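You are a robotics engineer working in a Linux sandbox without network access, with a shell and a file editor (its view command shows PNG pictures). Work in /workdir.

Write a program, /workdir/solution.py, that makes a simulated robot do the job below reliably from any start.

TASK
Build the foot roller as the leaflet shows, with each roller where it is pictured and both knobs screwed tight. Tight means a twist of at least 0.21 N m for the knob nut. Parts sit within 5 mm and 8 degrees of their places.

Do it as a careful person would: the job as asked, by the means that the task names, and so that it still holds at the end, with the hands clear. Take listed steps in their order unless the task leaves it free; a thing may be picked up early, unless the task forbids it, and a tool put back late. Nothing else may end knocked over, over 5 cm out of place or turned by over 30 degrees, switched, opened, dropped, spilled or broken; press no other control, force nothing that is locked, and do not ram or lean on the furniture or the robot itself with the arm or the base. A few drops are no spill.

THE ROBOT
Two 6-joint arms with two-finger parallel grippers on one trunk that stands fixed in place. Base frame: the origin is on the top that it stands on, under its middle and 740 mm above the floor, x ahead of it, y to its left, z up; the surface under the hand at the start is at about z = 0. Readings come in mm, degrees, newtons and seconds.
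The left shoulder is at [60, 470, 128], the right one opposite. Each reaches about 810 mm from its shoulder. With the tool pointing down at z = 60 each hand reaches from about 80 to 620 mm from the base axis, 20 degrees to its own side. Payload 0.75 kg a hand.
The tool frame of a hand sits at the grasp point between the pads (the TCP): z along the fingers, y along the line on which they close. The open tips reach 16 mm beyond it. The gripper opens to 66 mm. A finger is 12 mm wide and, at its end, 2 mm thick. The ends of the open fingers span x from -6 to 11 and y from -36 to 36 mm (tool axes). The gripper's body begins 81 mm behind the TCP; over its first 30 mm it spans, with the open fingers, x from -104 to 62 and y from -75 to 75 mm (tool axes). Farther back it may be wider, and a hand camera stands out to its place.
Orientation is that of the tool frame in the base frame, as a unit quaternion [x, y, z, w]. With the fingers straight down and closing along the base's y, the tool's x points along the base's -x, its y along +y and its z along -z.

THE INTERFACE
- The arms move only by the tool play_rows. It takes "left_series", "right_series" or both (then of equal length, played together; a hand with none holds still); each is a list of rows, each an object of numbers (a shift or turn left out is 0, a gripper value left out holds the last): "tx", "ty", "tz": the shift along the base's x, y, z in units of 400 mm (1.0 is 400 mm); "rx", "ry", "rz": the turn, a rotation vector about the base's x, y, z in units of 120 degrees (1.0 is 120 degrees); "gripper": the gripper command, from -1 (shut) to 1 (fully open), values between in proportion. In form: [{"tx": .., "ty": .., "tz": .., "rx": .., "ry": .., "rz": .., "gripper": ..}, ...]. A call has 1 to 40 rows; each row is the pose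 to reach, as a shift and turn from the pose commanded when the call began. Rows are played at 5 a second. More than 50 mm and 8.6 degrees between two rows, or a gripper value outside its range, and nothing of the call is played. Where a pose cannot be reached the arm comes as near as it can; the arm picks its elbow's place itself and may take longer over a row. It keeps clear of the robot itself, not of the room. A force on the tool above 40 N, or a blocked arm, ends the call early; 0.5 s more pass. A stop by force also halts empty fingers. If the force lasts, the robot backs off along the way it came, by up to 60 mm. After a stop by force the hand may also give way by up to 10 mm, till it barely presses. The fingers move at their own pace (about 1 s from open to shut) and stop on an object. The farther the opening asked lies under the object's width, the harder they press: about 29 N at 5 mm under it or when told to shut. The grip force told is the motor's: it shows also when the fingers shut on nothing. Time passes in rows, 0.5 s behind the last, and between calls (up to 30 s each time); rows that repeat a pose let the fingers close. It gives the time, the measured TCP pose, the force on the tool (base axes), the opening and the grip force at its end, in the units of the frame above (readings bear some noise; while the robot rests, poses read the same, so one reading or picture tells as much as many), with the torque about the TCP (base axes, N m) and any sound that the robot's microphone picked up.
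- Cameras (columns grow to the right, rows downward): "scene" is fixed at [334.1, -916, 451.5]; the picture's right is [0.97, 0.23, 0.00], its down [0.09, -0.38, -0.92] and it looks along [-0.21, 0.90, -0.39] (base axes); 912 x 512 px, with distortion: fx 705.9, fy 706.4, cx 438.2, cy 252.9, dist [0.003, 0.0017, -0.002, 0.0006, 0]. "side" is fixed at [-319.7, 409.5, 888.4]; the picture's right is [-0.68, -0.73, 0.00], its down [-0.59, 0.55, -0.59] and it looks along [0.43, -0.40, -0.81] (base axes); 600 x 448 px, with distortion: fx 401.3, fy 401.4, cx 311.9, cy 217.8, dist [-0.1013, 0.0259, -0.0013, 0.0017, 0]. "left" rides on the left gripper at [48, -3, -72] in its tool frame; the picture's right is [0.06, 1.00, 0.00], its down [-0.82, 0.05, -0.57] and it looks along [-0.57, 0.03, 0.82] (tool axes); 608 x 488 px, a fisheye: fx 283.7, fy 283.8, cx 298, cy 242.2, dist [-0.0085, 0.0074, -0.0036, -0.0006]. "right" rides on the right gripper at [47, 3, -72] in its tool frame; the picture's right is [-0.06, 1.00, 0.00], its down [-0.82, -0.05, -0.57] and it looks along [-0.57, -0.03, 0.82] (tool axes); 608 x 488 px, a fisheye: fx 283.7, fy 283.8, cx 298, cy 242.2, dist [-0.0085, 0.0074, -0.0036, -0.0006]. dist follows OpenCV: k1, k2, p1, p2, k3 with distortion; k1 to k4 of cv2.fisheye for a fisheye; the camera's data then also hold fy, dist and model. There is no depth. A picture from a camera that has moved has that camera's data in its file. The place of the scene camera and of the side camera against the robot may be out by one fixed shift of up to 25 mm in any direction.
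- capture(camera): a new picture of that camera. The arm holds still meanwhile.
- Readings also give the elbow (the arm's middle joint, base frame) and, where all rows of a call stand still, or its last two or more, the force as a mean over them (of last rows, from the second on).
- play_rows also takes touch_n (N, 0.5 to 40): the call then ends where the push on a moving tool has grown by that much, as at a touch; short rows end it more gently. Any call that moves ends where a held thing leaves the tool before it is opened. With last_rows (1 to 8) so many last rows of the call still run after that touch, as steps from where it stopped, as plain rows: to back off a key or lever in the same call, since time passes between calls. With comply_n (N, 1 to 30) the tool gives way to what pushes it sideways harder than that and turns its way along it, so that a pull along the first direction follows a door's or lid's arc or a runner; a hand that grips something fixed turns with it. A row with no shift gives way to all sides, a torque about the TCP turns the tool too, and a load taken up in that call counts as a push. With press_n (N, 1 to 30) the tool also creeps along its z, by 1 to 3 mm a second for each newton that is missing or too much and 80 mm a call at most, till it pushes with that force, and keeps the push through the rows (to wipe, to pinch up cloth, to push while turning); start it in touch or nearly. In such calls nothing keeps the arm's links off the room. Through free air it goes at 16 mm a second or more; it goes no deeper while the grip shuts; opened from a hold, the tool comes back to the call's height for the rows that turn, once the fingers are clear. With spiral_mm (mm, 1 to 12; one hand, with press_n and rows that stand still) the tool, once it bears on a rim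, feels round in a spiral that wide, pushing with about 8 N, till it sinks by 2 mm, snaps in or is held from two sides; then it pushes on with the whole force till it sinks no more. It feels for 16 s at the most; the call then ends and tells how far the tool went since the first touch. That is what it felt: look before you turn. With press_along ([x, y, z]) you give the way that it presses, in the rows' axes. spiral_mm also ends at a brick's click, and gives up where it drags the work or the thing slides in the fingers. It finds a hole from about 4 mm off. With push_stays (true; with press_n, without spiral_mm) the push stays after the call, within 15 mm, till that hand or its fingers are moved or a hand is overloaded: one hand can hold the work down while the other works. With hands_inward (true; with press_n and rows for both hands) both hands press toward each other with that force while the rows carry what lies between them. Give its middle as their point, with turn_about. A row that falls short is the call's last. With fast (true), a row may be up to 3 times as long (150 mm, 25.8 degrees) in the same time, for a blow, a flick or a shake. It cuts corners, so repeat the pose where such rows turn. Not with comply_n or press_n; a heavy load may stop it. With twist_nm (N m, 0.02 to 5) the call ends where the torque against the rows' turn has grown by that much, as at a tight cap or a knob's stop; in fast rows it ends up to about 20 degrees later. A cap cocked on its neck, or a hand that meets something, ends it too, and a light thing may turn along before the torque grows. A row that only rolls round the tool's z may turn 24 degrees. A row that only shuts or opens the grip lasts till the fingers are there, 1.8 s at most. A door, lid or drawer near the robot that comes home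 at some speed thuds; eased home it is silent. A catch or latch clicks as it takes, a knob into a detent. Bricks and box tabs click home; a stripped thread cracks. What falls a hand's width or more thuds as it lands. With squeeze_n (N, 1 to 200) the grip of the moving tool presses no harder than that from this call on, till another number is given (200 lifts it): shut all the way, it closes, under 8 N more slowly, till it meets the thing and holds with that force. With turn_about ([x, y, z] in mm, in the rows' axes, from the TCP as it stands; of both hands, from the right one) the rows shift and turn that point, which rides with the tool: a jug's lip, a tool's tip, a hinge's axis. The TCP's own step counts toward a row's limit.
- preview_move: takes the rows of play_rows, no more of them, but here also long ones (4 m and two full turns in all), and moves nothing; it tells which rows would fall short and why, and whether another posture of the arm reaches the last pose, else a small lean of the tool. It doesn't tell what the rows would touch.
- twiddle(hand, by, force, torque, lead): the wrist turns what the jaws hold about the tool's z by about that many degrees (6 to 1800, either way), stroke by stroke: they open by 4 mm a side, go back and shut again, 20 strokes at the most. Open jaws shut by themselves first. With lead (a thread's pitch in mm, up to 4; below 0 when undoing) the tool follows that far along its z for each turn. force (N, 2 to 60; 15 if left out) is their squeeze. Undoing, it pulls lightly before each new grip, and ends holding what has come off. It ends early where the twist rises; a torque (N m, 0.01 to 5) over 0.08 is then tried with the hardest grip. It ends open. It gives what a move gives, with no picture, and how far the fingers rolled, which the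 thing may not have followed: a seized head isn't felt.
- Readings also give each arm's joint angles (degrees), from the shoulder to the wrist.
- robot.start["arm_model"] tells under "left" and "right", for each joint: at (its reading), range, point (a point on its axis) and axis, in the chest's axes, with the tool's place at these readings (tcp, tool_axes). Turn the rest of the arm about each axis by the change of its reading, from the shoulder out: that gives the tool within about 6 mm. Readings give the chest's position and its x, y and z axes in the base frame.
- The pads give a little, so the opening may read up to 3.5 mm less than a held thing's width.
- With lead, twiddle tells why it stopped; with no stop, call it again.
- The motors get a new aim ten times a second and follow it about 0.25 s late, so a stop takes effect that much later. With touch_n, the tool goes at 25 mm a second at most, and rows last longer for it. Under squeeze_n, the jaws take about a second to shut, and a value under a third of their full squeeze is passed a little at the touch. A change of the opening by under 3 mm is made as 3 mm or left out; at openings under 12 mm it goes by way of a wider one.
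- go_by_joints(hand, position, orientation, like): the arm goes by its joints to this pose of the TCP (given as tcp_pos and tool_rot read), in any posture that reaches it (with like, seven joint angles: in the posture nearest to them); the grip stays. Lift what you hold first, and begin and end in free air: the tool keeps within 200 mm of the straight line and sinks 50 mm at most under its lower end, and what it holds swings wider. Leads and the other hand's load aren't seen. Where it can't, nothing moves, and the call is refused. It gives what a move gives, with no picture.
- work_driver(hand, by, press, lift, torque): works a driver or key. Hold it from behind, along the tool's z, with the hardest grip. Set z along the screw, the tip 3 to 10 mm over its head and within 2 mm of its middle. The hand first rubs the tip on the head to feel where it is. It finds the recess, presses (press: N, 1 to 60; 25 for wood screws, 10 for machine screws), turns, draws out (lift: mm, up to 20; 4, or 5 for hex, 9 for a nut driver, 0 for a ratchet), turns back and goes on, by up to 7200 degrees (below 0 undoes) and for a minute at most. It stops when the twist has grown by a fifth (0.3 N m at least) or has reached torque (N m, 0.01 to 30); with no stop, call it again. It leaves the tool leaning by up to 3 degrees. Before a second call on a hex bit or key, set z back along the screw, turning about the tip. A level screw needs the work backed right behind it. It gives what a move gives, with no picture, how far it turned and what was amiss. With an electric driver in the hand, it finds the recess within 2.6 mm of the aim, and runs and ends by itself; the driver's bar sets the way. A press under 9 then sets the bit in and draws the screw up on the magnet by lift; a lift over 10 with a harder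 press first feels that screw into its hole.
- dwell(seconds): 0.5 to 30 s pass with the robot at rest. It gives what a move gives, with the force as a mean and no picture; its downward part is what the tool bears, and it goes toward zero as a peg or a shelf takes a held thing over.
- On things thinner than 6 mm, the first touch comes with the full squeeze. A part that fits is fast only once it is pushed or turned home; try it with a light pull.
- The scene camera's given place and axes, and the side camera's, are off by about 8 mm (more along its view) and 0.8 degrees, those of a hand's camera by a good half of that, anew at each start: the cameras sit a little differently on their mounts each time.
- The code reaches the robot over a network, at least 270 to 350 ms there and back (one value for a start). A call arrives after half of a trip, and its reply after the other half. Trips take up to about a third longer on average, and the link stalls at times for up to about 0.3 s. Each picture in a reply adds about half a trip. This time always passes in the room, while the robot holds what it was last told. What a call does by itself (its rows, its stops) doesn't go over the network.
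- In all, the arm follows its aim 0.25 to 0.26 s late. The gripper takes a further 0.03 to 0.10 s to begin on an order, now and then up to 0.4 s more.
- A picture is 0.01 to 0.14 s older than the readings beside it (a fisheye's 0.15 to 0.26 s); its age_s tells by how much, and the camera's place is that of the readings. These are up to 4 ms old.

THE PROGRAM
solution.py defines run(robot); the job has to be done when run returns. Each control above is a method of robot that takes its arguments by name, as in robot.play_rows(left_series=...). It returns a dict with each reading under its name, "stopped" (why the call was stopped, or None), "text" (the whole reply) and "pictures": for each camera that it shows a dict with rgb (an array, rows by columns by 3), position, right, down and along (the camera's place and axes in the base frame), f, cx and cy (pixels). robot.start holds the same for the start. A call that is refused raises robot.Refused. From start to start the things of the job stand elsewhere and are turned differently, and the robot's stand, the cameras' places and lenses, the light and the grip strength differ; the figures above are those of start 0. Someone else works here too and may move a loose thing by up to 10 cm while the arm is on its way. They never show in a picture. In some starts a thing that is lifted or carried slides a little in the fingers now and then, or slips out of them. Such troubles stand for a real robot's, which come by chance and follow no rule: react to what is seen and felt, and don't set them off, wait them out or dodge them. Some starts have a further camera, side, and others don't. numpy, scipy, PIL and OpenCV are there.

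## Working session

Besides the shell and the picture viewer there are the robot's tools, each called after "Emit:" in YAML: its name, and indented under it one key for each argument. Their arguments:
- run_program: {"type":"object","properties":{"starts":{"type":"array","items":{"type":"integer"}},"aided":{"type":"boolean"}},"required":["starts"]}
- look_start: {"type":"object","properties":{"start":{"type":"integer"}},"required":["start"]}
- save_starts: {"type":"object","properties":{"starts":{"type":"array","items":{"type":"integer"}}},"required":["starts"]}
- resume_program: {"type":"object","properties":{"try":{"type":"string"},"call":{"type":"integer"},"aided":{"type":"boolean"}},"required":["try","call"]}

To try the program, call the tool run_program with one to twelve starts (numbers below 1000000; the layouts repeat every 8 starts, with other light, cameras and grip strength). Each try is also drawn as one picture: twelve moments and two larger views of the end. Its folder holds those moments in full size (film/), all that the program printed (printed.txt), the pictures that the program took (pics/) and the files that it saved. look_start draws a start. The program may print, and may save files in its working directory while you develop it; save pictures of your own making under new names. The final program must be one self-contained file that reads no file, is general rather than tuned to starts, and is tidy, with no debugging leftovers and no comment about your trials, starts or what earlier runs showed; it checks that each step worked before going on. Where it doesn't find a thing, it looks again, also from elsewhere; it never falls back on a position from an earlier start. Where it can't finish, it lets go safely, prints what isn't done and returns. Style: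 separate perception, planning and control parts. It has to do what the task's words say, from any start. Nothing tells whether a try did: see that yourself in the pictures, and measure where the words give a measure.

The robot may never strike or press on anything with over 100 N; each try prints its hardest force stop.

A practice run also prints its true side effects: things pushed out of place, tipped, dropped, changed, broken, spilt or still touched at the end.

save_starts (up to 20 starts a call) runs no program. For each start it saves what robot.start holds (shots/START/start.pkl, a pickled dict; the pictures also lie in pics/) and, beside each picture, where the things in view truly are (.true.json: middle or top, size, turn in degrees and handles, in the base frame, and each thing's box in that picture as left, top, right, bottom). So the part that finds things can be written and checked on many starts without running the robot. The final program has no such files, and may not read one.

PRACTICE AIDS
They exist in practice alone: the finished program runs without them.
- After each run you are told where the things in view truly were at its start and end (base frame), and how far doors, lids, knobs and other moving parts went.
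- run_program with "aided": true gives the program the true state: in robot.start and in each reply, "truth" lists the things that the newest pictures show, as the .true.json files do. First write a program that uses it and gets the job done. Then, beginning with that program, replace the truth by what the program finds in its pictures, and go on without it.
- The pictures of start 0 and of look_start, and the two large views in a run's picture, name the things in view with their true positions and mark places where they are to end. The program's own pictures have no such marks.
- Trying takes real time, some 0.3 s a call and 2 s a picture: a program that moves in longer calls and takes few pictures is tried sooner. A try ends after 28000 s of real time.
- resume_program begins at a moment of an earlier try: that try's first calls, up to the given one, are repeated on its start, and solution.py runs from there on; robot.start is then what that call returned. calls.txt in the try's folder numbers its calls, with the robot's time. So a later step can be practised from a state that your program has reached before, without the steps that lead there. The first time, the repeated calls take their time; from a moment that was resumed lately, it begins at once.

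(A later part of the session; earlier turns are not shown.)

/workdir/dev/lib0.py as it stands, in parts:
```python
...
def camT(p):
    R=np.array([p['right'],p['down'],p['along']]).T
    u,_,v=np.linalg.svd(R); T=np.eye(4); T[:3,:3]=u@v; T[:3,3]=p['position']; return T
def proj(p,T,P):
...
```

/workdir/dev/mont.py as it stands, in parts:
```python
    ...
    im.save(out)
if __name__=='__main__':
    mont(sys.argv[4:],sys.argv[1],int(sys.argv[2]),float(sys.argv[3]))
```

View /tmp/m.png

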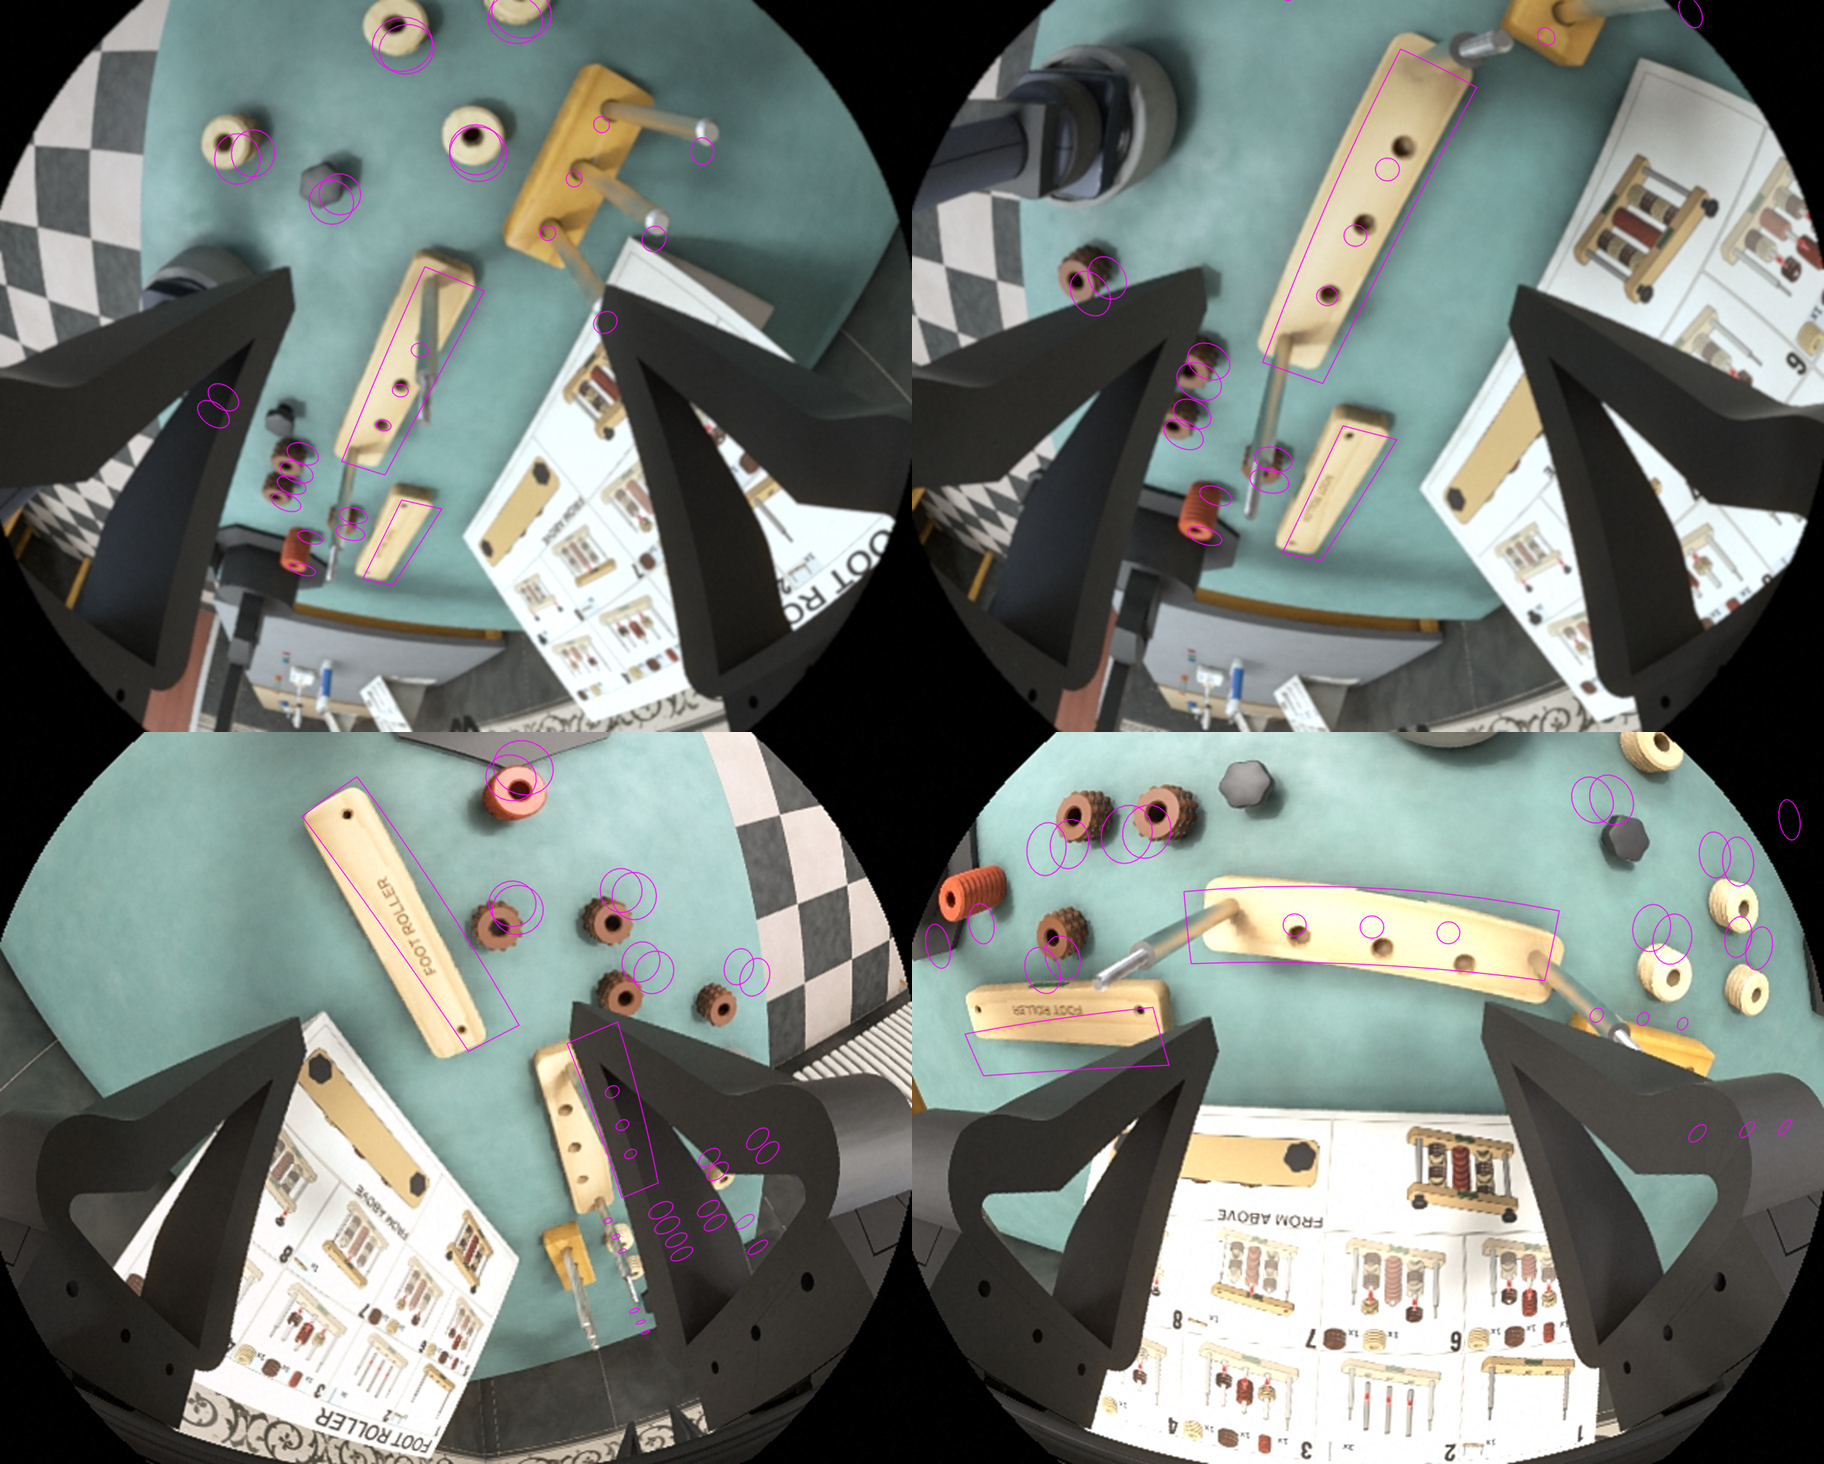

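```bash
cd /workdir; cat > dev/kin0.py <<'E'
import numpy as np, pickle, time, os
from scipy.spatial.transform import Rotation as Rot
SIDE={'left':1,'right':-1}
def rx(a): c,s=np.cos(a),np.sin(a); return np.array([[1,0,0,0],[0,c,-s,0],[0,s,c,0],[0,0,0,1.]])
def ry(a): c,s=np.cos(a),np.sin(a); return np.array([[c,0,s,0],[0,1,0,0],[-s,0,c,0],[0,0,0,1.]])
def rz(a): c,s=np.cos(a),np.sin(a); return np.array([[c,-s,0,0],[s,c,0,0],[0,0,1,0],[0,0,0,1.]])
def tr(x,y,z): T=np.eye(4); T[:3,3]=x,y,z; return T
def fk(h,q):
    q=np.radians(q)
    return tr(60,470*SIDE[h],128)@rz(q[0])@ry(q[1])@tr(60,0,300)@ry(q[2]-np.pi/2)@tr(300,0,0)@rx(q[3])@ry(q[4]+np.pi/2)@rz(q[5])@tr(0,0,199.8)
def ik(h,T):
    w=T[:3,3]-199.8*T[:3,2]-[60,470*SIDE[h],128]
    q0=np.arctan2(w[1],w[0]); r=np.hypot(w[0],w[1]); d=np.linalg.norm(w); L=np.hypot(60,300); b=np.arctan2(60,300)
    if d>L+300-1: return None
    q1=np.arctan2(r,w[2])-np.arccos((L*L+d*d-300**2)/(2*L*d))-b
    q2=np.pi-np.arccos((L*L+300**2-d*d)/(2*L*300))+b
    M=(rz(q0)@ry(q1+q2-np.pi/2))[:3,:3].T@T[:3,:3]
    z=M[:,2]; q4=np.arccos(np.clip(z[0],-1,1)); q3=np.arctan2(z[1],-z[2])
    N=(rx(q3)@ry(q4+np.pi/2))[:3,:3].T@M
    return np.degrees([q0,q1,q2,q3,q4,np.arctan2(N[1,0],N[0,0])])
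def readT(r,h):
    T=np.eye(4); T[:3,:3]=Rot.from_quat(r[h+'_tool_rot']).as_matrix(); T[:3,3]=r[h+'_tcp_pos']; return T
def readq(r,h):
    q=np.array(r[h+'_joint angles'])[[0,1,3,4,5,6]]; s=-SIDE[h]
    return q*[s,1,1,s,1,s]
def pose(p,yaw,lean=0,roll=0):
    return tr(*p)@rz(np.radians(yaw))@rx(np.radians(roll))@ry(np.radians(180-lean))
def row(T0,T):
    return dict(zip(('tx','ty','tz','rx','ry','rz'),map(float,np.r_[(T[:3,3]-T0[:3,3])/400,Rot.from_matrix(T[:3,:3]@T0[:3,:3].T).as_rotvec(degrees=True)/120])))
def line(T0,T,step=30):
    d=T[:3,3]-T0[:3,3]; w=Rot.from_matrix(T[:3,:3]@T0[:3,:3].T).as_rotvec(degrees=True)
    n=int(max(np.linalg.norm(d)/step,np.linalg.norm(w)/8))+1
    return [dict(zip(('tx','ty','tz','rx','ry','rz'),map(float,np.r_[d/400,w/120]*(i+1)/n))) for i in range(n)]
E
cat dev/kin0.py - > solution.py <<'E'
def run(robot):
    np.set_printoptions(precision=2,suppress=True,linewidth=200)
    log=[];cmd={}
    rng=np.random.default_rng(0)
    def rec(h,r,tag,pic=True):
        p=robot.capture(camera=h)['pictures'][h] if pic else None
        log.append(dict(h=h,r={k:v for k,v in r.items() if k not in('pictures',)},p=p,cmd=cmd[h].copy(),tag=tag))
        print(tag,h,ik(h,cmd[h]),ik(h,readT(r,h))-ik(h,cmd[h]),readq(r,h)-ik(h,readT(r,h)),r[h+'_force'],r['stopped'])
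    def move(h,T,tag,pic=True):
        rows=line(cmd[h],T); r=robot.play_rows(**{h+'_series':rows+rows[-1:]}); cmd[h]=T; rec(h,r,tag,pic)
    for h in('left','right'):
        s=SIDE[h]
        T=pose([200,330*s,260],-45*s)
        r=robot.go_by_joints(hand=h,position=list(T[:3,3]),orientation=list(Rot.from_matrix(T[:3,:3]).as_quat())); cmd[h]=T
        print(r['text']); rec(h,r,'go')
    for h in('left','right'):
        s=SIDE[h]
        T=pose([170,30*s,210],-76*s)
        move(h,T,'base')
        q=ik(h,T)
        for j in range(6):
            for d in(1,2,1.5,1,.5,0,-1,-.5,0):
                move(h,fk(h,q+np.eye(6)[j]*d*(2 if j>2 else 1)),f'j{j}')
        for k in range(36):
            x=rng.uniform(150,240);y=rng.uniform(20,320);z=rng.uniform(215,280)
            az=np.degrees(np.arctan2(y-470,x-60))
            T=pose([x,y*s,z],s*az,rng.uniform(-15,15),rng.uniform(-10,10))@rz(np.radians(rng.uniform(-60,60)))
            move(h,T,'rand')
        move(h,pose([200,330*s,260],-45*s),'home')
    pickle.dump(log,open('log.pkl','wb'))
E
```

```text
(no output)
```

Emit:
run_program:
  starts: [0,4]

```text
start 0: the program ran to its end; ended at 439 s after 372 calls; force stops 0; side effects: none; picture: runs/003_start0/film.png
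truly, at the start (base frame, mm): roller frame middle [173.0, -23.0, 82.0], turned -96.0 degrees; axle middle [246.0, 236.0, 73.0], turned -93.0 degrees; axle middle [243.0, 190.0, 73.0], turned -93.0 degrees; axle middle [241.0, 144.0, 73.0], turned -93.0 degrees; ribbed roller middle [10.0, 141.0, 14.0], turned -88.0 degrees; knobbed roller middle [-3.0, -111.0, 14.0], turned -110.0 degrees; knobbed roller middle [82.0, -229.0, 14.0], turned -119.0 degrees; ribbed roller middle [102.0, 240.0, 14.0], turned -54.0 degrees; ribbed roller middle [170.0, 184.0, 14.0], turned -79.0 degrees; knobbed roller middle [92.0, -164.0, 14.0], turned -81.0 degrees; knobbed roller middle [166.0, -262.0, 14.0], turned -77.0 degrees; ribbed roller middle [164.0, 285.0, 14.0], turned -89.0 degrees; long roller middle [43.0, 339.0, 27.0], turned -101.0 degrees; long roller middle [114.0, -348.0, 27.0], turned -71.0 degrees; top cheek middle [232.0, -293.0, 10.0], turned -92.0 degrees; knob nut middle [85.0, 124.0, 13.0], turned -99.0 degrees
truly, at the end (base frame, mm): roller frame middle [173.0, -23.0, 82.0], turned -96.0 degrees; axle middle [246.0, 236.0, 73.0], turned -93.0 degrees; axle middle [243.0, 190.0, 73.0], turned -93.0 degrees; axle middle [241.0, 144.0, 73.0], turned -93.0 degrees; ribbed roller middle [10.0, 141.0, 14.0], turned -88.0 degrees; knobbed roller middle [-3.0, -111.0, 14.0], turned -110.0 degrees; knobbed roller middle [82.0, -229.0, 14.0], turned -119.0 degrees; ribbed roller middle [102.0, 240.0, 14.0], turned -54.0 degrees; ribbed roller middle [170.0, 184.0, 14.0], turned -79.0 degrees; knobbed roller middle [92.0, -164.0, 14.0], turned -81.0 degrees; knobbed roller middle [166.0, -262.0, 14.0], turned -77.0 degrees; ribbed roller middle [164.0,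 285.0, 14.0], turned -89.0 degrees; long roller middle [43.0, 339.0, 27.0], turned -101.0 degrees; long roller middle [114.0, -348.0, 27.0], turned -71.0 degrees; top cheek middle [232.0, -293.0, 10.0], turned -92.0 degrees; knob nut middle [85.0, 124.0, 13.0], turned -99.0 degrees
 0.11 -0.1   0.03  0.06 -0.16] [1.5, 4.0, 1.4] None
rand right [ 61.78  -2.97  89.51  -4.49 106.48  11.58] [ 0.12  0.18  0.58  0.13 -0.17  0.39] [ 0.    0.09 -0.08  0.05 -0.    0.03] [-1.2, -3.1, -2.6] None
rand right [ 49.02 -23.2  104.76   1.58 108.93  22.24] [ 0.45  1.29  0.11 -0.01 -0.53 -0.11] [ 0.03  0.01 -0.06  0.03  0.   -0.04] [1.0, 1.8, 0.6] None
rand right [ 75.86  -5.66  91.04  -3.51  82.69 -29.7 ] [-0.1   0.06  0.95 -0.11  0.36  0.13] [ 0.04  0.2  -0.18 -0.08  0.15  0.07] [-0.8, -3.0, -1.4] None
rand right [ 64.03  -2.54  90.32  -7.95 100.21 -53.29] [-0.02  0.17  0.88  0.19 -0.57  0.11] [-0.    0.07 -0.1  -0.04  0.07 -0.02] [-1.4, -2.1, -1.7] None
rand right [ 70.5   23.24  48.5   -0.99 120.04 -12.54] [-0.1   0.64  0.28 -0.1  -0.22 -0.24] [-0.    0.12 -0.08  0.09  0.08  0.07] [-1.0, -5.5, -2.9] None
rand right [ 71.01 -24.41 109.21  -9.08  89.45 -11.33] [ 0.06  1.24 -0.17  0.34  0.29 -0.  ] [ 0.13  0.07 -0.05 -0.16  0.06  0.13] [1.7, 3.4, 1.1] None
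rand right [ 62.41   4.45  87.45   8.1   97.98 -45.35] [ 0.3   0.14  0.95 -0.31 -0.42  0.26] [-0.01  0.21 -0.2   0.01  0.14 -0.12] [-2.2, -2.5, -0.8] None
rand right [ 45.82 -17.42 106.13   6.38  92.81  17.02] [ 0.04  1.64 -0.12  0.24 -0.08 -0.5 ] [ 0.04  0.08 -0.11 -0.02  0.06 -0.01] [2.5, 2.3, 1.4] None
rand right [ 48.07 -23.25 108.18   7.48  83.29 -43.26] [-0.    1.24  0.02 -0.12  0.07  0.09] [-0.07  0.11 -0.1   0.04 -0.06 -0.12] [1.2, 0.8, 0.8] None
rand right [ 72.2   22.27  56.54  -5.99 104.49  53.94] [-0.16  0.13  1.1   0.09 -0.53 -0.18] [-0.04  0.1  -0.24  0.01  0.14 -0.06] [-1.5, -4.8, -2.0] None
rand right [79.83  9.59 77.59 -5.22 78.28 41.71] [-0.    2.45 -0.26 -0.1   0.35  0.55] [-0.03  0.06 -0.03  0.02 -0.13 -0.06] [-0.2, 4.2, 0.9] None
rand right [ 61.96 -15.84  98.17  10.28  92.26   3.42] [ 0.5   1.24  0.32 -0.29 -0.62  0.46] [-0.07 -0.    0.01  0.   -0.04  0.02] [1.1, 3.7, 1.9] None
rand right [ 45.83 -24.7  107.92   3.04  85.23 -19.18] [ 0.16  1.28 -0.29  0.18  0.44  0.32] [ 0.02  0.12 -0.03 -0.03  0.02 -0.04] [1.6, 2.1, 2.0] None
rand right [ 69.51  17.6   59.6    1.52 112.71   3.95] [-0.15 -0.07  1.35 -0.07 -0.64 -0.14] [ 0.03  0.18 -0.15 -0.05  0.13 -0.01] [-1.6, -5.4, -3.1] None
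rand right [ 57.2  -19.73 111.49  -1.81  84.53  15.11] [-0.15  1.75 -0.48  0.08  0.43 -0.65] [ 0.05  0.07 -0.01 -0.07  0.04 -0.06] [0.8, 2.5, 1.9] None
home right [ 45.   -30.19 112.08  -0.    98.11   0.  ] [ 0.52  1.11  0.05 -0.28 -0.04  0.56] [-0.02  0.08 -0.13 -0.02  0.03 -0.06] [1.1, 1.4, 0.4] None

start 4: the program ran to its end; ended at 394 s after 372 calls; force stops 0; side effects: none; picture: runs/003_start4/film.png
truly, at the start (base frame, mm): roller frame middle [188.0, 21.0, 82.0], turned -86.0 degrees; axle middle [363.0, 259.0, 73.0], turned -126.0 degrees; axle middle [337.0, 222.0, 73.0], turned -126.0 degrees; axle middle [310.0, 184.0, 73.0], turned -126.0 degrees; ribbed roller middle [26.0, 184.0, 14.0], turned -68.0 degrees; knobbed roller middle [87.0, -109.0, 14.0], turned -105.0 degrees; knobbed roller middle [63.0, -186.0, 14.0], turned -123.0 degrees; ribbed roller middle [30.0, 258.0, 14.0], turned -78.0 degrees; ribbed roller middle [295.0, 55.0, 14.0], turned -59.0 degrees; knobbed roller middle [151.0, -177.0, 14.0], turned -102.0 degrees; knobbed roller middle [157.0, -253.0, 14.0], turned -69.0 degrees; ribbed roller middle [214.0, 207.0, 14.0], turned -103.0 degrees; long roller middle [157.0, 360.0, 27.0], turned -119.0 degrees; long roller middle [149.0, -368.0, 27.0], turned -104.0 degrees; top cheek middle [231.0, -260.0, 10.0], turned -94.0 degrees; knob nut middle [73.0, 116.0, 13.0], turned -59.0 degrees
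truly, at the end (base frame, mm): roller frame middle [188.0, 21.0, 82.0], turned -86.0 degrees; axle middle [363.0, 259.0, 73.0], turned -126.0 degrees; axle middle [337.0, 222.0, 73.0], turned -126.0 degrees; axle middle [310.0, 184.0, 73.0], turned -126.0 degrees; ribbed roller middle [26.0, 184.0, 14.0], turned -68.0 degrees; knobbed roller middle [87.0, -109.0, 14.0], turned -105.0 degrees; knobbed roller middle [63.0, -186.0, 14.0], turned -123.0 degrees; ribbed roller middle [30.0, 258.0, 14.0], turned -78.0 degrees; ribbed roller middle [295.0, 55.0, 14.0], turned -59.0 degrees; knobbed roller middle [151.0, -177.0, 14.0], turned -102.0 degrees; knobbed roller middle [157.0, -253.0, 14.0], turned -69.0 degrees; ribbed roller middle [214.0, 207.0, 14.0], turned -103.0 degrees; long roller middle [157.0, 360.0, 27.0], turned -119.0 degrees; long roller middle [149.0, -368.0, 27.0], turned -104.0 degrees; top cheek middle [231.0, -260.0, 10.0], turned -94.0 degrees; knob nut middle [73.0, 116.0, 13.0], turned -59.0 degrees
  0.06 -0.02  0.02 -0.   -0.05] [1.3, 3.2, 0.8] None
rand right [ 61.78  -2.97  89.51  -4.49 106.48  11.58] [-0.06 -0.04  0.69 -0.08 -0.28 -0.03] [-0.02  0.11 -0.2   0.06  0.11  0.05] [-1.7, -2.8, -2.3] None
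rand right [ 49.02 -23.2  104.76   1.58 108.93  22.24] [ 0.32  1.46 -0.34 -0.19 -0.12  0.09] [ 0.06  0.14 -0.11  0.01  0.09 -0.03] [1.3, 2.6, 1.1] None
rand right [ 75.86  -5.66  91.04  -3.51  82.69 -29.7 ] [-0.39  0.    0.99  0.04  0.07  0.16] [ 0.04  0.06 -0.13 -0.02  0.14  0.03] [-0.3, -3.1, -1.2] None
rand right [ 64.03  -2.54  90.32  -7.95 100.21 -53.29] [ 0.32  0.43  0.38  0.11 -0.28  0.31] [-0.04  0.01 -0.1   0.04 -0.03 -0.12] [-1.6, -2.0, -2.4] None
rand right [ 70.5   23.24  48.5   -0.99 120.04 -12.54] [-0.05 -0.1   1.2  -0.04 -0.56 -0.16] [-0.05  0.06 -0.1   0.02  0.02 -0.  ] [-1.4, -5.1, -3.7] None
rand right [ 71.01 -24.41 109.21  -9.08  89.45 -11.33] [ 0.48  1.86 -0.54  0.38  0.47  0.66] [ 0.02  0.04 -0.07 -0.   -0.02 -0.03] [0.8, 2.5, 2.3] None
rand right [ 62.41   4.45  87.45   8.1   97.98 -45.35] [ 0.38 -0.27  1.04 -0.31 -0.36  0.63] [ 0.01  0.12 -0.09  0.01 -0.02 -0.08] [-2.2, -3.0, -1.7] None
rand right [ 45.82 -17.42 106.13   6.38  92.81  17.02] [ 0.01  1.4   0.21 -0.11 -0.08 -0.55] [-0.03  0.12 -0.14  0.03  0.07 -0.07] [1.6, 1.9, 0.8] None
rand right [ 48.07 -23.25 108.18   7.48  83.29 -43.26] [ 0.04  1.49 -0.09  0.01  0.38  0.13] [-0.    0.26 -0.19  0.01  0.13  0.03] [1.5, 2.3, 1.1] None
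rand right [ 72.2   22.27  56.54  -5.99 104.49  53.94] [-0.41  0.44  0.38 -0.05 -0.2  -0.49] [ 0.01  0.19 -0.12  0.04  0.11 -0.05] [-0.7, -4.1, -3.1] None
rand right [79.83  9.59 77.59 -5.22 78.28 41.71] [-0.31  2.63 -0.04 -0.03 -0.08  0.17] [ 0.07  0.08 -0.05 -0.05  0.   -0.08] [1.3, 3.7, 1.5] None
rand right [ 61.96 -15.84  98.17  10.28  92.26   3.42] [ 0.2   1.62  0.34 -0.25 -0.73  0.38] [ 0.03  0.12 -0.11  0.06  0.17  0.  ] [0.5, 3.5, 1.6] None
rand right [ 45.83 -24.7  107.92   3.04  85.23 -19.18] [ 0.32  1.68 -0.5  -0.07  0.68  0.22] [-0.04  0.12 -0.11  0.03  0.09 -0.14] [1.1, 1.7, 1.7] None
rand right [ 69.51  17.6   59.6    1.52 112.71   3.95] [-0.13  0.12  0.74 -0.21 -0.41 -0.15] [ 0.02  0.08 -0.14 -0.01  0.1   0.  ] [-1.3, -4.2, -3.0] None
rand right [ 57.2  -19.73 111.49  -1.81  84.53  15.11] [ 0.14  1.94 -0.54 -0.07  0.13 -0.23] [ 0.06  0.09 -0.05 -0.02  0.04 -0.08] [0.7, 3.7, 1.9] None
home right [ 45.   -30.19 112.08  -0.    98.11   0.  ] [-0.01  1.04  0.05  0.03 -0.12  0.17] [-0.09  0.05 -0.04  0.07  0.01 -0.17] [1.9, 1.5, 1.3] None
```

```bash
cd /workdir; grep -v "^left_\|^right_\|^chest" runs/003_start0/printed.txt | cut -d'[' -f1-3 | head -64; du -sh runs; df -h /workdir | tail -1
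```

```text
time_s: 1.5
go left [-45.   -30.19 112.08   0.    98.11  -0.  ] [ 0.13  1.26 -0.29  0.01 -0.1  -0.31] 
time_s: 4.1
go right [ 45.   -30.19 112.08  -0.    98.11   0.  ] [-0.51  1.09 -0.19  0.05 -0.17 -0.02] 
base left [-75.96  18.92  67.74  -0.    93.34   0.04] [ 0.24  0.    0.89  0.01 -0.17 -0.14] 
j0 left [-74.96  18.92  67.74   0.    93.34   0.04] [ 0.03  0.31  0.6  -0.03  0.07  0.07] 
j0 left [-73.96  18.92  67.74  -0.    93.34   0.04] [-0.02  0.39  0.53 -0.02  0.07  0.13] 
j0 left [-74.46  18.92  67.74  -0.    93.34   0.04] [ 0.24  0.42  0.52  0.04 -0.04  0.06] 
j0 left [-74.96  18.92  67.74   0.    93.34   0.04] [ 0.23  0.42  0.57  0.04 -0.1   0.03] 
j0 left [-75.46  18.92  67.74  -0.    93.34   0.04] [ 0.26  0.42  0.61  0.04 -0.13  0.06] 
j0 left [-75.96  18.92  67.74  -0.    93.34   0.04] [ 0.29  0.44  0.61  0.03 -0.15 -0.  ] 
j0 left [-76.96  18.92  67.74   0.    93.34   0.04] [ 0.35  0.49  0.56 -0.05 -0.06  0.02] 
j0 left [-76.46  18.92  67.74  -0.    93.34   0.04] [ 0.08  0.55  0.53 -0.04 -0.1   0.19] 
j0 left [-75.96  18.92  67.74  -0.    93.34   0.04] [-0.06  0.57  0.52  0.05 -0.03  0.13] 
j1 left [-75.96  19.92  67.74  -0.    93.34   0.04] [-0.04  0.07  0.43  0.02 -0.03  0.15] 
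j1 left [-75.96  20.92  67.74   0.    93.34   0.04] [ 0.02  0.29  0.51  0.02 -0.03  0.21] 
j1 left [-75.96  20.42  67.74   0.    93.34   0.04] [ 0.    0.7   0.66  0.02 -0.08  0.2 ] 
j1 left [-75.96  19.92  67.74  -0.    93.34   0.04] [0.   1.31 0.33 0.02 0.14 0.19] 
j1 left [-75.96  19.42  67.74  -0.    93.34   0.04] [-0.01  1.79  0.31  0.02  0.18  0.18] 
j1 left [-75.96  18.92  67.74  -0.    93.34   0.04] [-0.01  2.29  0.23  0.02  0.25  0.18] 
j1 left [-75.96  17.92  67.74   0.    93.34   0.04] [-0.01  2.43  0.35 -0.01  0.1   0.18] 
j1 left [-75.96  18.42  67.74   0.    93.34   0.04] [-0.04  1.86  0.35  0.06  0.08  0.16] 
j1 left [-75.96  18.92  67.74  -0.    93.34   0.04] [ 0.02  1.31  0.38  0.02 -0.23  0.21] 
j2 left [-75.96  18.92  68.74   0.    93.34   0.04] [ 0.04  1.29  0.06 -0.04 -0.06  0.23] 
j2 left [-75.96  18.92  69.74   0.    93.34   0.04] [ 0.02  1.35  0.09 -0.06 -0.01  0.21] 
j2 left [-75.96  18.92  69.24   0.    93.34   0.04] [ 0.04  1.32  0.69 -0.06 -0.07  0.23] 
j2 left [-75.96  18.92  68.74   0.    93.34   0.04] [ 0.06  1.3   0.82 -0.1  -0.01  0.25] 
j2 left [-75.96  18.92  68.24   0.    93.34   0.04] [ 0.07  1.27  0.68 -0.11 -0.06  0.26] 
j2 left [-75.96  18.92  67.74  -0.    93.34   0.04] [ 0.07  1.24  0.85 -0.08 -0.12  0.26] 
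j2 left [-75.96  18.92  66.74  -0.    93.34   0.04] [ 0.04  1.26  0.55 -0.06  0.01  0.23] 
j2 left [-75.96  18.92  67.24   0.    93.34   0.04] [ 0.07  1.29  0.02 -0.06  0.01  0.25] 
j2 left [-75.96  18.92  67.74  -0.    93.34   0.04] [ 0.1   1.14 -0.   -0.11 -0.06  0.28] 
j3 left [-75.96  18.92  67.74   2.    93.34   0.04] [ 0.06  1.26 -0.11 -0.03  0.24 -0.06] 
j3 left [-75.96  18.92  67.74   4.    93.34   0.04] [ 0.05  1.19 -0.03 -0.08  0.15  0.02] 
j3 left [-75.96  18.92  67.74   3.    93.34   0.04] [ 0.07  1.13  0.1  -0.06  0.04 -0.01] 
j3 left [-75.96  18.92  67.74   2.    93.34   0.04] [ 0.05  1.25 -0.02 -0.03  0.16 -0.08] 
j3 left [-75.96  18.92  67.74   1.    93.34   0.04] [ 0.02  1.12  0.26  0.23  0.02 -0.14] 
j3 left [-75.96  18.92  67.74  -0.    93.34   0.04] [-0.05  1.25  0.16  0.27  0.11 -0.1 ] 
j3 left [-75.96  18.92  67.74  -2.    93.34   0.04] [-0.    1.27  0.05  0.22  0.21 -0.15] 
j3 left [-75.96  18.92  67.74  -1.    93.34   0.04] [-0.02  1.22  0.14 -0.2   0.18 -0.14] 
j3 left [-75.96  18.92  67.74  -0.    93.34   0.04] [-0.05  1.17  0.23 -0.31  0.1  -0.12] 
j4 left [-75.96  18.92  67.74  -0.    95.34   0.04] [ 0.    1.18  0.23 -0.18 -0.2  -0.07] 
j4 left [-75.96  18.92  67.74  -0.    97.34   0.04] [-0.05  1.19  0.24 -0.06 -0.52 -0.2 ] 
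j4 left [-75.96  18.92  67.74  -0.    96.34   0.04] [-0.01  1.23  0.2  -0.09  0.15 -0.08] 
j4 left [-75.96  18.92  67.74  -0.    95.34   0.04] [-0.    1.19  0.31 -0.05  0.1  -0.06] 
j4 left [-75.96  18.92  67.74  -0.    94.34   0.04] [ 0.01  1.21  0.31 -0.08  0.19 -0.05] 
j4 left [-75.96  18.92  67.74  -0.    93.34   0.04] [ 0.03  1.05  0.5  -0.17  0.34 -0.04] 
j4 left [-75.96  18.92  67.74  -0.    91.34   0.04] [-0.01  1.12  0.36 -0.07  0.61 -0.15] 
j4 left [-75.96  18.92  67.74  -0.    92.34   0.04] [ 0.01  1.11  0.28 -0.12 -0.05 -0.12] 
j4 left [-75.96  18.92  67.74  -0.    93.34   0.04] [ 0.01  1.11  0.31 -0.11 -0.34 -0.12] 
j5 left [-75.96  18.92  67.74  -0.    93.34   2.04] [ 0.03  1.13  0.31 -0.19  0.15 -0.32] 
j5 left [-75.96  18.92  67.74  -0.    93.34   4.04] [-0.01  1.08  0.32 -0.1   0.09 -0.41] 
j5 left [-75.96  18.92  67.74  -0.    93.34   3.04] [-0.    1.11  0.26 -0.1   0.13  0.28] 
j5 left [-75.96  18.92  67.74  -0.    93.34   2.04] [ 0.    1.13  0.2  -0.12  0.15  0.07] 
j5 left [-75.96  18.92  67.74  -0.    93.34   1.04] [ 0.01  1.11  0.26 -0.13  0.12  0.25] 
j5 left [-75.96  18.92  67.74  -0.    93.34   0.04] [ 0.02  1.11  0.28 -0.14  0.1   0.11] 
j5 left [-75.96  18.92  67.74  -0.    93.34  -1.96] [ 0.03  1.1   0.26 -0.16  0.12  0.33] 
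j5 left [-75.96  18.92  67.74  -0.    93.34  -0.96] [ 0.01  1.1   0.25 -0.16  0.14 -0.36] 
j5 left [-75.96  18.92  67.74  -0.    93.34   0.04] [ 0.    1.12  0.17 -0.14  0.19  0.03] 
rand left [-70.94  17.68  69.59   5.64 107.51  47.03] [-0.2   2.29 -0.11 -0.05 -0.08 -0.29] 
rand left [-63.35 -24.71 111.24   7.44  81.04 -64.68] [ 0.25  1.19  0.14 -0.47  0.08  0.48] 
rand left [-72.02  40.08  22.34   8.41 127.42   6.07] [ 0.05 -1.17  3.79 -0.4  -1.86 -0.59] 
rand left [-71.85   4.45  87.46   3.04  99.46  15.78] [ 0.04  1.66  0.36  0.05 -0.16 -0.05] 
rand left [-68.81  -7.9   90.33   4.19  83.28  16.28] [-0.14  1.69  0.12 -0.24  0.34  0.01] 
498M	runs
/dev/vda        252G  2.0G   80G   3% /
```

```bash
cd /workdir; cat > dev/sfm0.py <<'E'
import sys; sys.path.insert(0,'/workdir/dev')
from lib0 import *; from kin0 import *
import scipy.sparse as sp, scipy.sparse.linalg as spl
from scipy.optimize import least_squares
np.set_printoptions(precision=2,suppress=True,linewidth=200)
def rays(p,u):
    x=(u[:,0]-p['cx'])/p['f'];y=(u[:,1]-p['cy'])/p['fy'];td=np.hypot(x,y)+1e-12;th=td.copy();d=p['dist']
    for _ in range(8):
        t2=th*th; th=td/(1+t2*(d[0]+t2*(d[1]+t2*(d[2]+t2*d[3]))))
    return np.c_[np.sin(th)*x/td,np.sin(th)*y/td,np.cos(th)]
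def se(v):
    T=np.eye(4);T[:3,:3]=Rot.from_rotvec(v[3:],degrees=True).as_matrix();T[:3,3]=v[:3];return T
def vec(T): return np.r_[T[:3,3],Rot.from_matrix(T[:3,:3]).as_rotvec(degrees=True)]
def tracks(L):
    sift=cv2.SIFT_create(1500,contrastThreshold=0.02,enable_precise_upscale=True)
    F=[]
    masks={}
    for h in('left','right'):
        G=[e['p']['rgb'].max(2) for e in L if e['h']==h]
        if G: masks[h]=cv2.erode((np.max(G,0)>130).astype(np.uint8),np.ones((13,13),np.uint8))
    for e in L:
        k,d=sift.detectAndCompute(cv2.cvtColor(e['p']['rgb'],cv2.COLOR_RGB2GRAY),masks[e['h']])
        u=np.array([a.pt for a in k]); d=np.sqrt(d/d.sum(1,keepdims=True)); ok=np.array([a.size for a in k])<12
        F.append((u[ok],d[ok],rays(e['p'],u[ok])))
    M={}
    for i in range(len(L)):
        for j in range(i):
            S=F[i][1]@F[j][1].T; b=S.argmax(1); s1=S[np.arange(len(b)),b]; mutual=S.argmax(0)[b]==np.arange(len(b)); S[np.arange(len(b)),b]=0; s2=S.max(1)
            a=np.flatnonzero(mutual&((1-s1)<.5*(1-s2))); b=b[a]
            if len(a)<20: continue
            r1=F[i][2][a];r2=F[j][2][b]
            E,m=cv2.findEssentialMat(r1[:,:2]/r1[:,2:],r2[:,:2]/r2[:,2:],np.eye(3),cv2.USAC_FAST,.99,.005)
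            if m is None or m.sum()<18: continue
            m=m.ravel()>0; M[i,j]=(a[m],b[m])
    return F,M
def ba(L,T,ci,pi,uv,X,T0,it=15,w0=(1/5,1/1.)):
    p=L[0]['p'];n=len(T);T=np.array(T)
    def res(T,X):
        q=np.einsum('ni,nij->nj',X[pi]-T[ci,:3,3],T[ci,:3,:3]); return proj(p,np.eye(4),q)-uv
    for k in range(it):
        r=res(T,X); e=np.linalg.norm(r,axis=1); c=max(.5,8*.7**k); w=1/np.sqrt(1+(e/c)**2)/.4
        Jc=np.stack([(res(T@se(np.eye(6)[a]*1e-3),X)-r)/1e-3 for a in range(6)],-1)*w[:,None,None]
        Jp=np.stack([(res(T,X+np.eye(3)[a]*1e-2)-r)/1e-2 for a in range(3)],-1)*w[:,None,None]
        N=len(r);rows=np.arange(2*N).reshape(N,2,1)
        A=sp.csr_matrix((Jc.ravel(),(np.broadcast_to(rows,Jc.shape).ravel(),np.broadcast_to(ci[:,None,None]*6+np.arange(6),Jc.shape).ravel())),(2*N,6*n))
        B=sp.csr_matrix((Jp.ravel(),(np.broadcast_to(rows,Jp.shape).ravel(),np.broadcast_to(pi[:,None,None]*3+np.arange(3),Jp.shape).ravel())),(2*N,3*len(X)))
        rw=(r*w[:,None]).ravel()
        V=np.zeros((len(X),3,3)); np.add.at(V,pi,np.einsum('nia,nib->nab',Jp,Jp)); Vi=np.linalg.inv(V+np.eye(3)*1e-4)
        Vi=sp.bsr_matrix((Vi,np.arange(len(X)),np.arange(len(X)+1))).tocsr()
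        W=A.T@B; pw=np.tile(np.repeat(w0,3),n)**2; pr=np.concatenate([vec(np.linalg.inv(a)@b) for a,b in zip(T0,T)])
        S=(A.T@A-W@Vi@W.T).toarray()+np.diag(pw); g=A.T@rw-W@(Vi@(B.T@rw))+pw*pr
        dc=-np.linalg.solve(S,g); dX=-Vi@(B.T@rw+W.T@dc)
        T=np.array([t@se(d) for t,d in zip(T,dc.reshape(-1,6))]); X=X+dX.reshape(-1,3)
    print('ba med',np.median(e),len(e))
    return T,X,e
if __name__=='__main__':
    d=sys.argv[1]
    L=[e for e in pickle.load(open(d+'/log.pkl','rb')) if e['p'] is not None]
    F,M=tracks(L); print(len(M))
    C=[camT(e['p']) for e in L]
    T0=list(C)
    for h in('left','right'):
        I=[];R1=[];R2=[]
        for (i,j),(a,b) in M.items():
            if L[i]['h']==L[j]['h']==h and np.linalg.norm(C[i][:3,3]-C[j][:3,3])>30:
                s=np.random.permutation(len(a))[:15]; I+=[(i,j)]*len(s);R1.append(F[i][2][a[s]]);R2.append(F[j][2][b[s]])
        if not I: continue
        I=np.array(I);R1=np.concatenate(R1);R2=np.concatenate(R2)
        def f(x):
            T=np.array(C)@se(x); a=np.einsum('nij,nj->ni',T[I[:,0],:3,:3],R1);b=np.einsum('nij,nj->ni',T[I[:,1],:3,:3],R2);t=T[I[:,0],:3,3]-T[I[:,1],:3,3]
            nn=np.cross(t,a); return np.r_[(nn*b).sum(1)/np.linalg.norm(nn,axis=1)*284,x/5]
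        s=least_squares(f,np.zeros(6),loss='soft_l1'); print(h,s.x,np.median(abs(s.fun)))
        for i in range(len(L)):
            if L[i]['h']==h: T0[i]=C[i]@se(s.x)
    off=np.cumsum([0]+[len(f[0]) for f in F])
    a=np.concatenate([off[i]+m[0] for (i,j),m in M.items()]);b=np.concatenate([off[j]+m[1] for (i,j),m in M.items()])
    n,lab=sp.csgraph.connected_components(sp.coo_matrix((np.ones(len(a)),(a,b)),(off[-1],)*2),directed=False)
    cam=np.repeat(np.arange(len(F)),np.diff(off));U=np.concatenate([f[0] for f in F]);RR=np.concatenate([f[2] for f in F]);T0=np.array(T0)
    order=np.argsort(lab);gs=np.split(order,np.flatnonzero(np.diff(lab[order]))+1)
    ci=[];pi=[];uv=[];X=[]
    for g in gs:
        if len(g)<4 or len(set(cam[g]))<.9*len(g): continue
        o=T0[cam[g],:3,3]
        if np.ptp(o,axis=0).max()<50: continue
        r=np.einsum('nij,nj->ni',T0[cam[g],:3,:3],RR[g]);P=np.eye(3)-r[:,:,None]*r[:,None]
        x=np.linalg.solve(P.sum(0),np.einsum('nij,nj->i',P,o))
        if ((x-o)*r).sum(1).min()<80: continue
        ci+=list(cam[g]);pi+=[len(X)]*len(g);uv+=list(U[g]);X.append(x)
    ci,pi,uv,X=map(np.array,(ci,pi,uv,X))
    T,X,e=ba(L,T0,ci,pi,uv,X,T0,20,(1/20,1/4))
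    pickle.dump(dict(T=T,X=X,e=e,ci=ci,pi=pi,uv=uv,C=np.array(C),L=[{k:v for k,v in e.items() if k!='p'} for e in L]),open(d+'/sfm.pkl','wb'))
E
export OMP_NUM_THREADS=1 OPENBLAS_NUM_THREADS=1; (time python3 dev/sfm0.py runs/003_start0) & python3 dev/sfm0.py runs/003_start4; wait
```

```text
7977
left [-3.28 25.31  7.14  4.68  0.67  0.96] 4.121536691120551
right [ 4.66  5.3  -1.35  0.65 -0.03  0.37] 0.7518875663517877
ba med 0.32138359907378555 32724
8274
left [-0.58  0.55 11.85 -0.11  0.77 -0.7 ] 0.8789307614096054
right [-4.07  5.33 -8.19  0.17  4.55 -6.39] 1.409735703514369
ba med 0.299200973428426 41896
real	2m1.086s
user	1m59.282s
sys	0m0.721s
```

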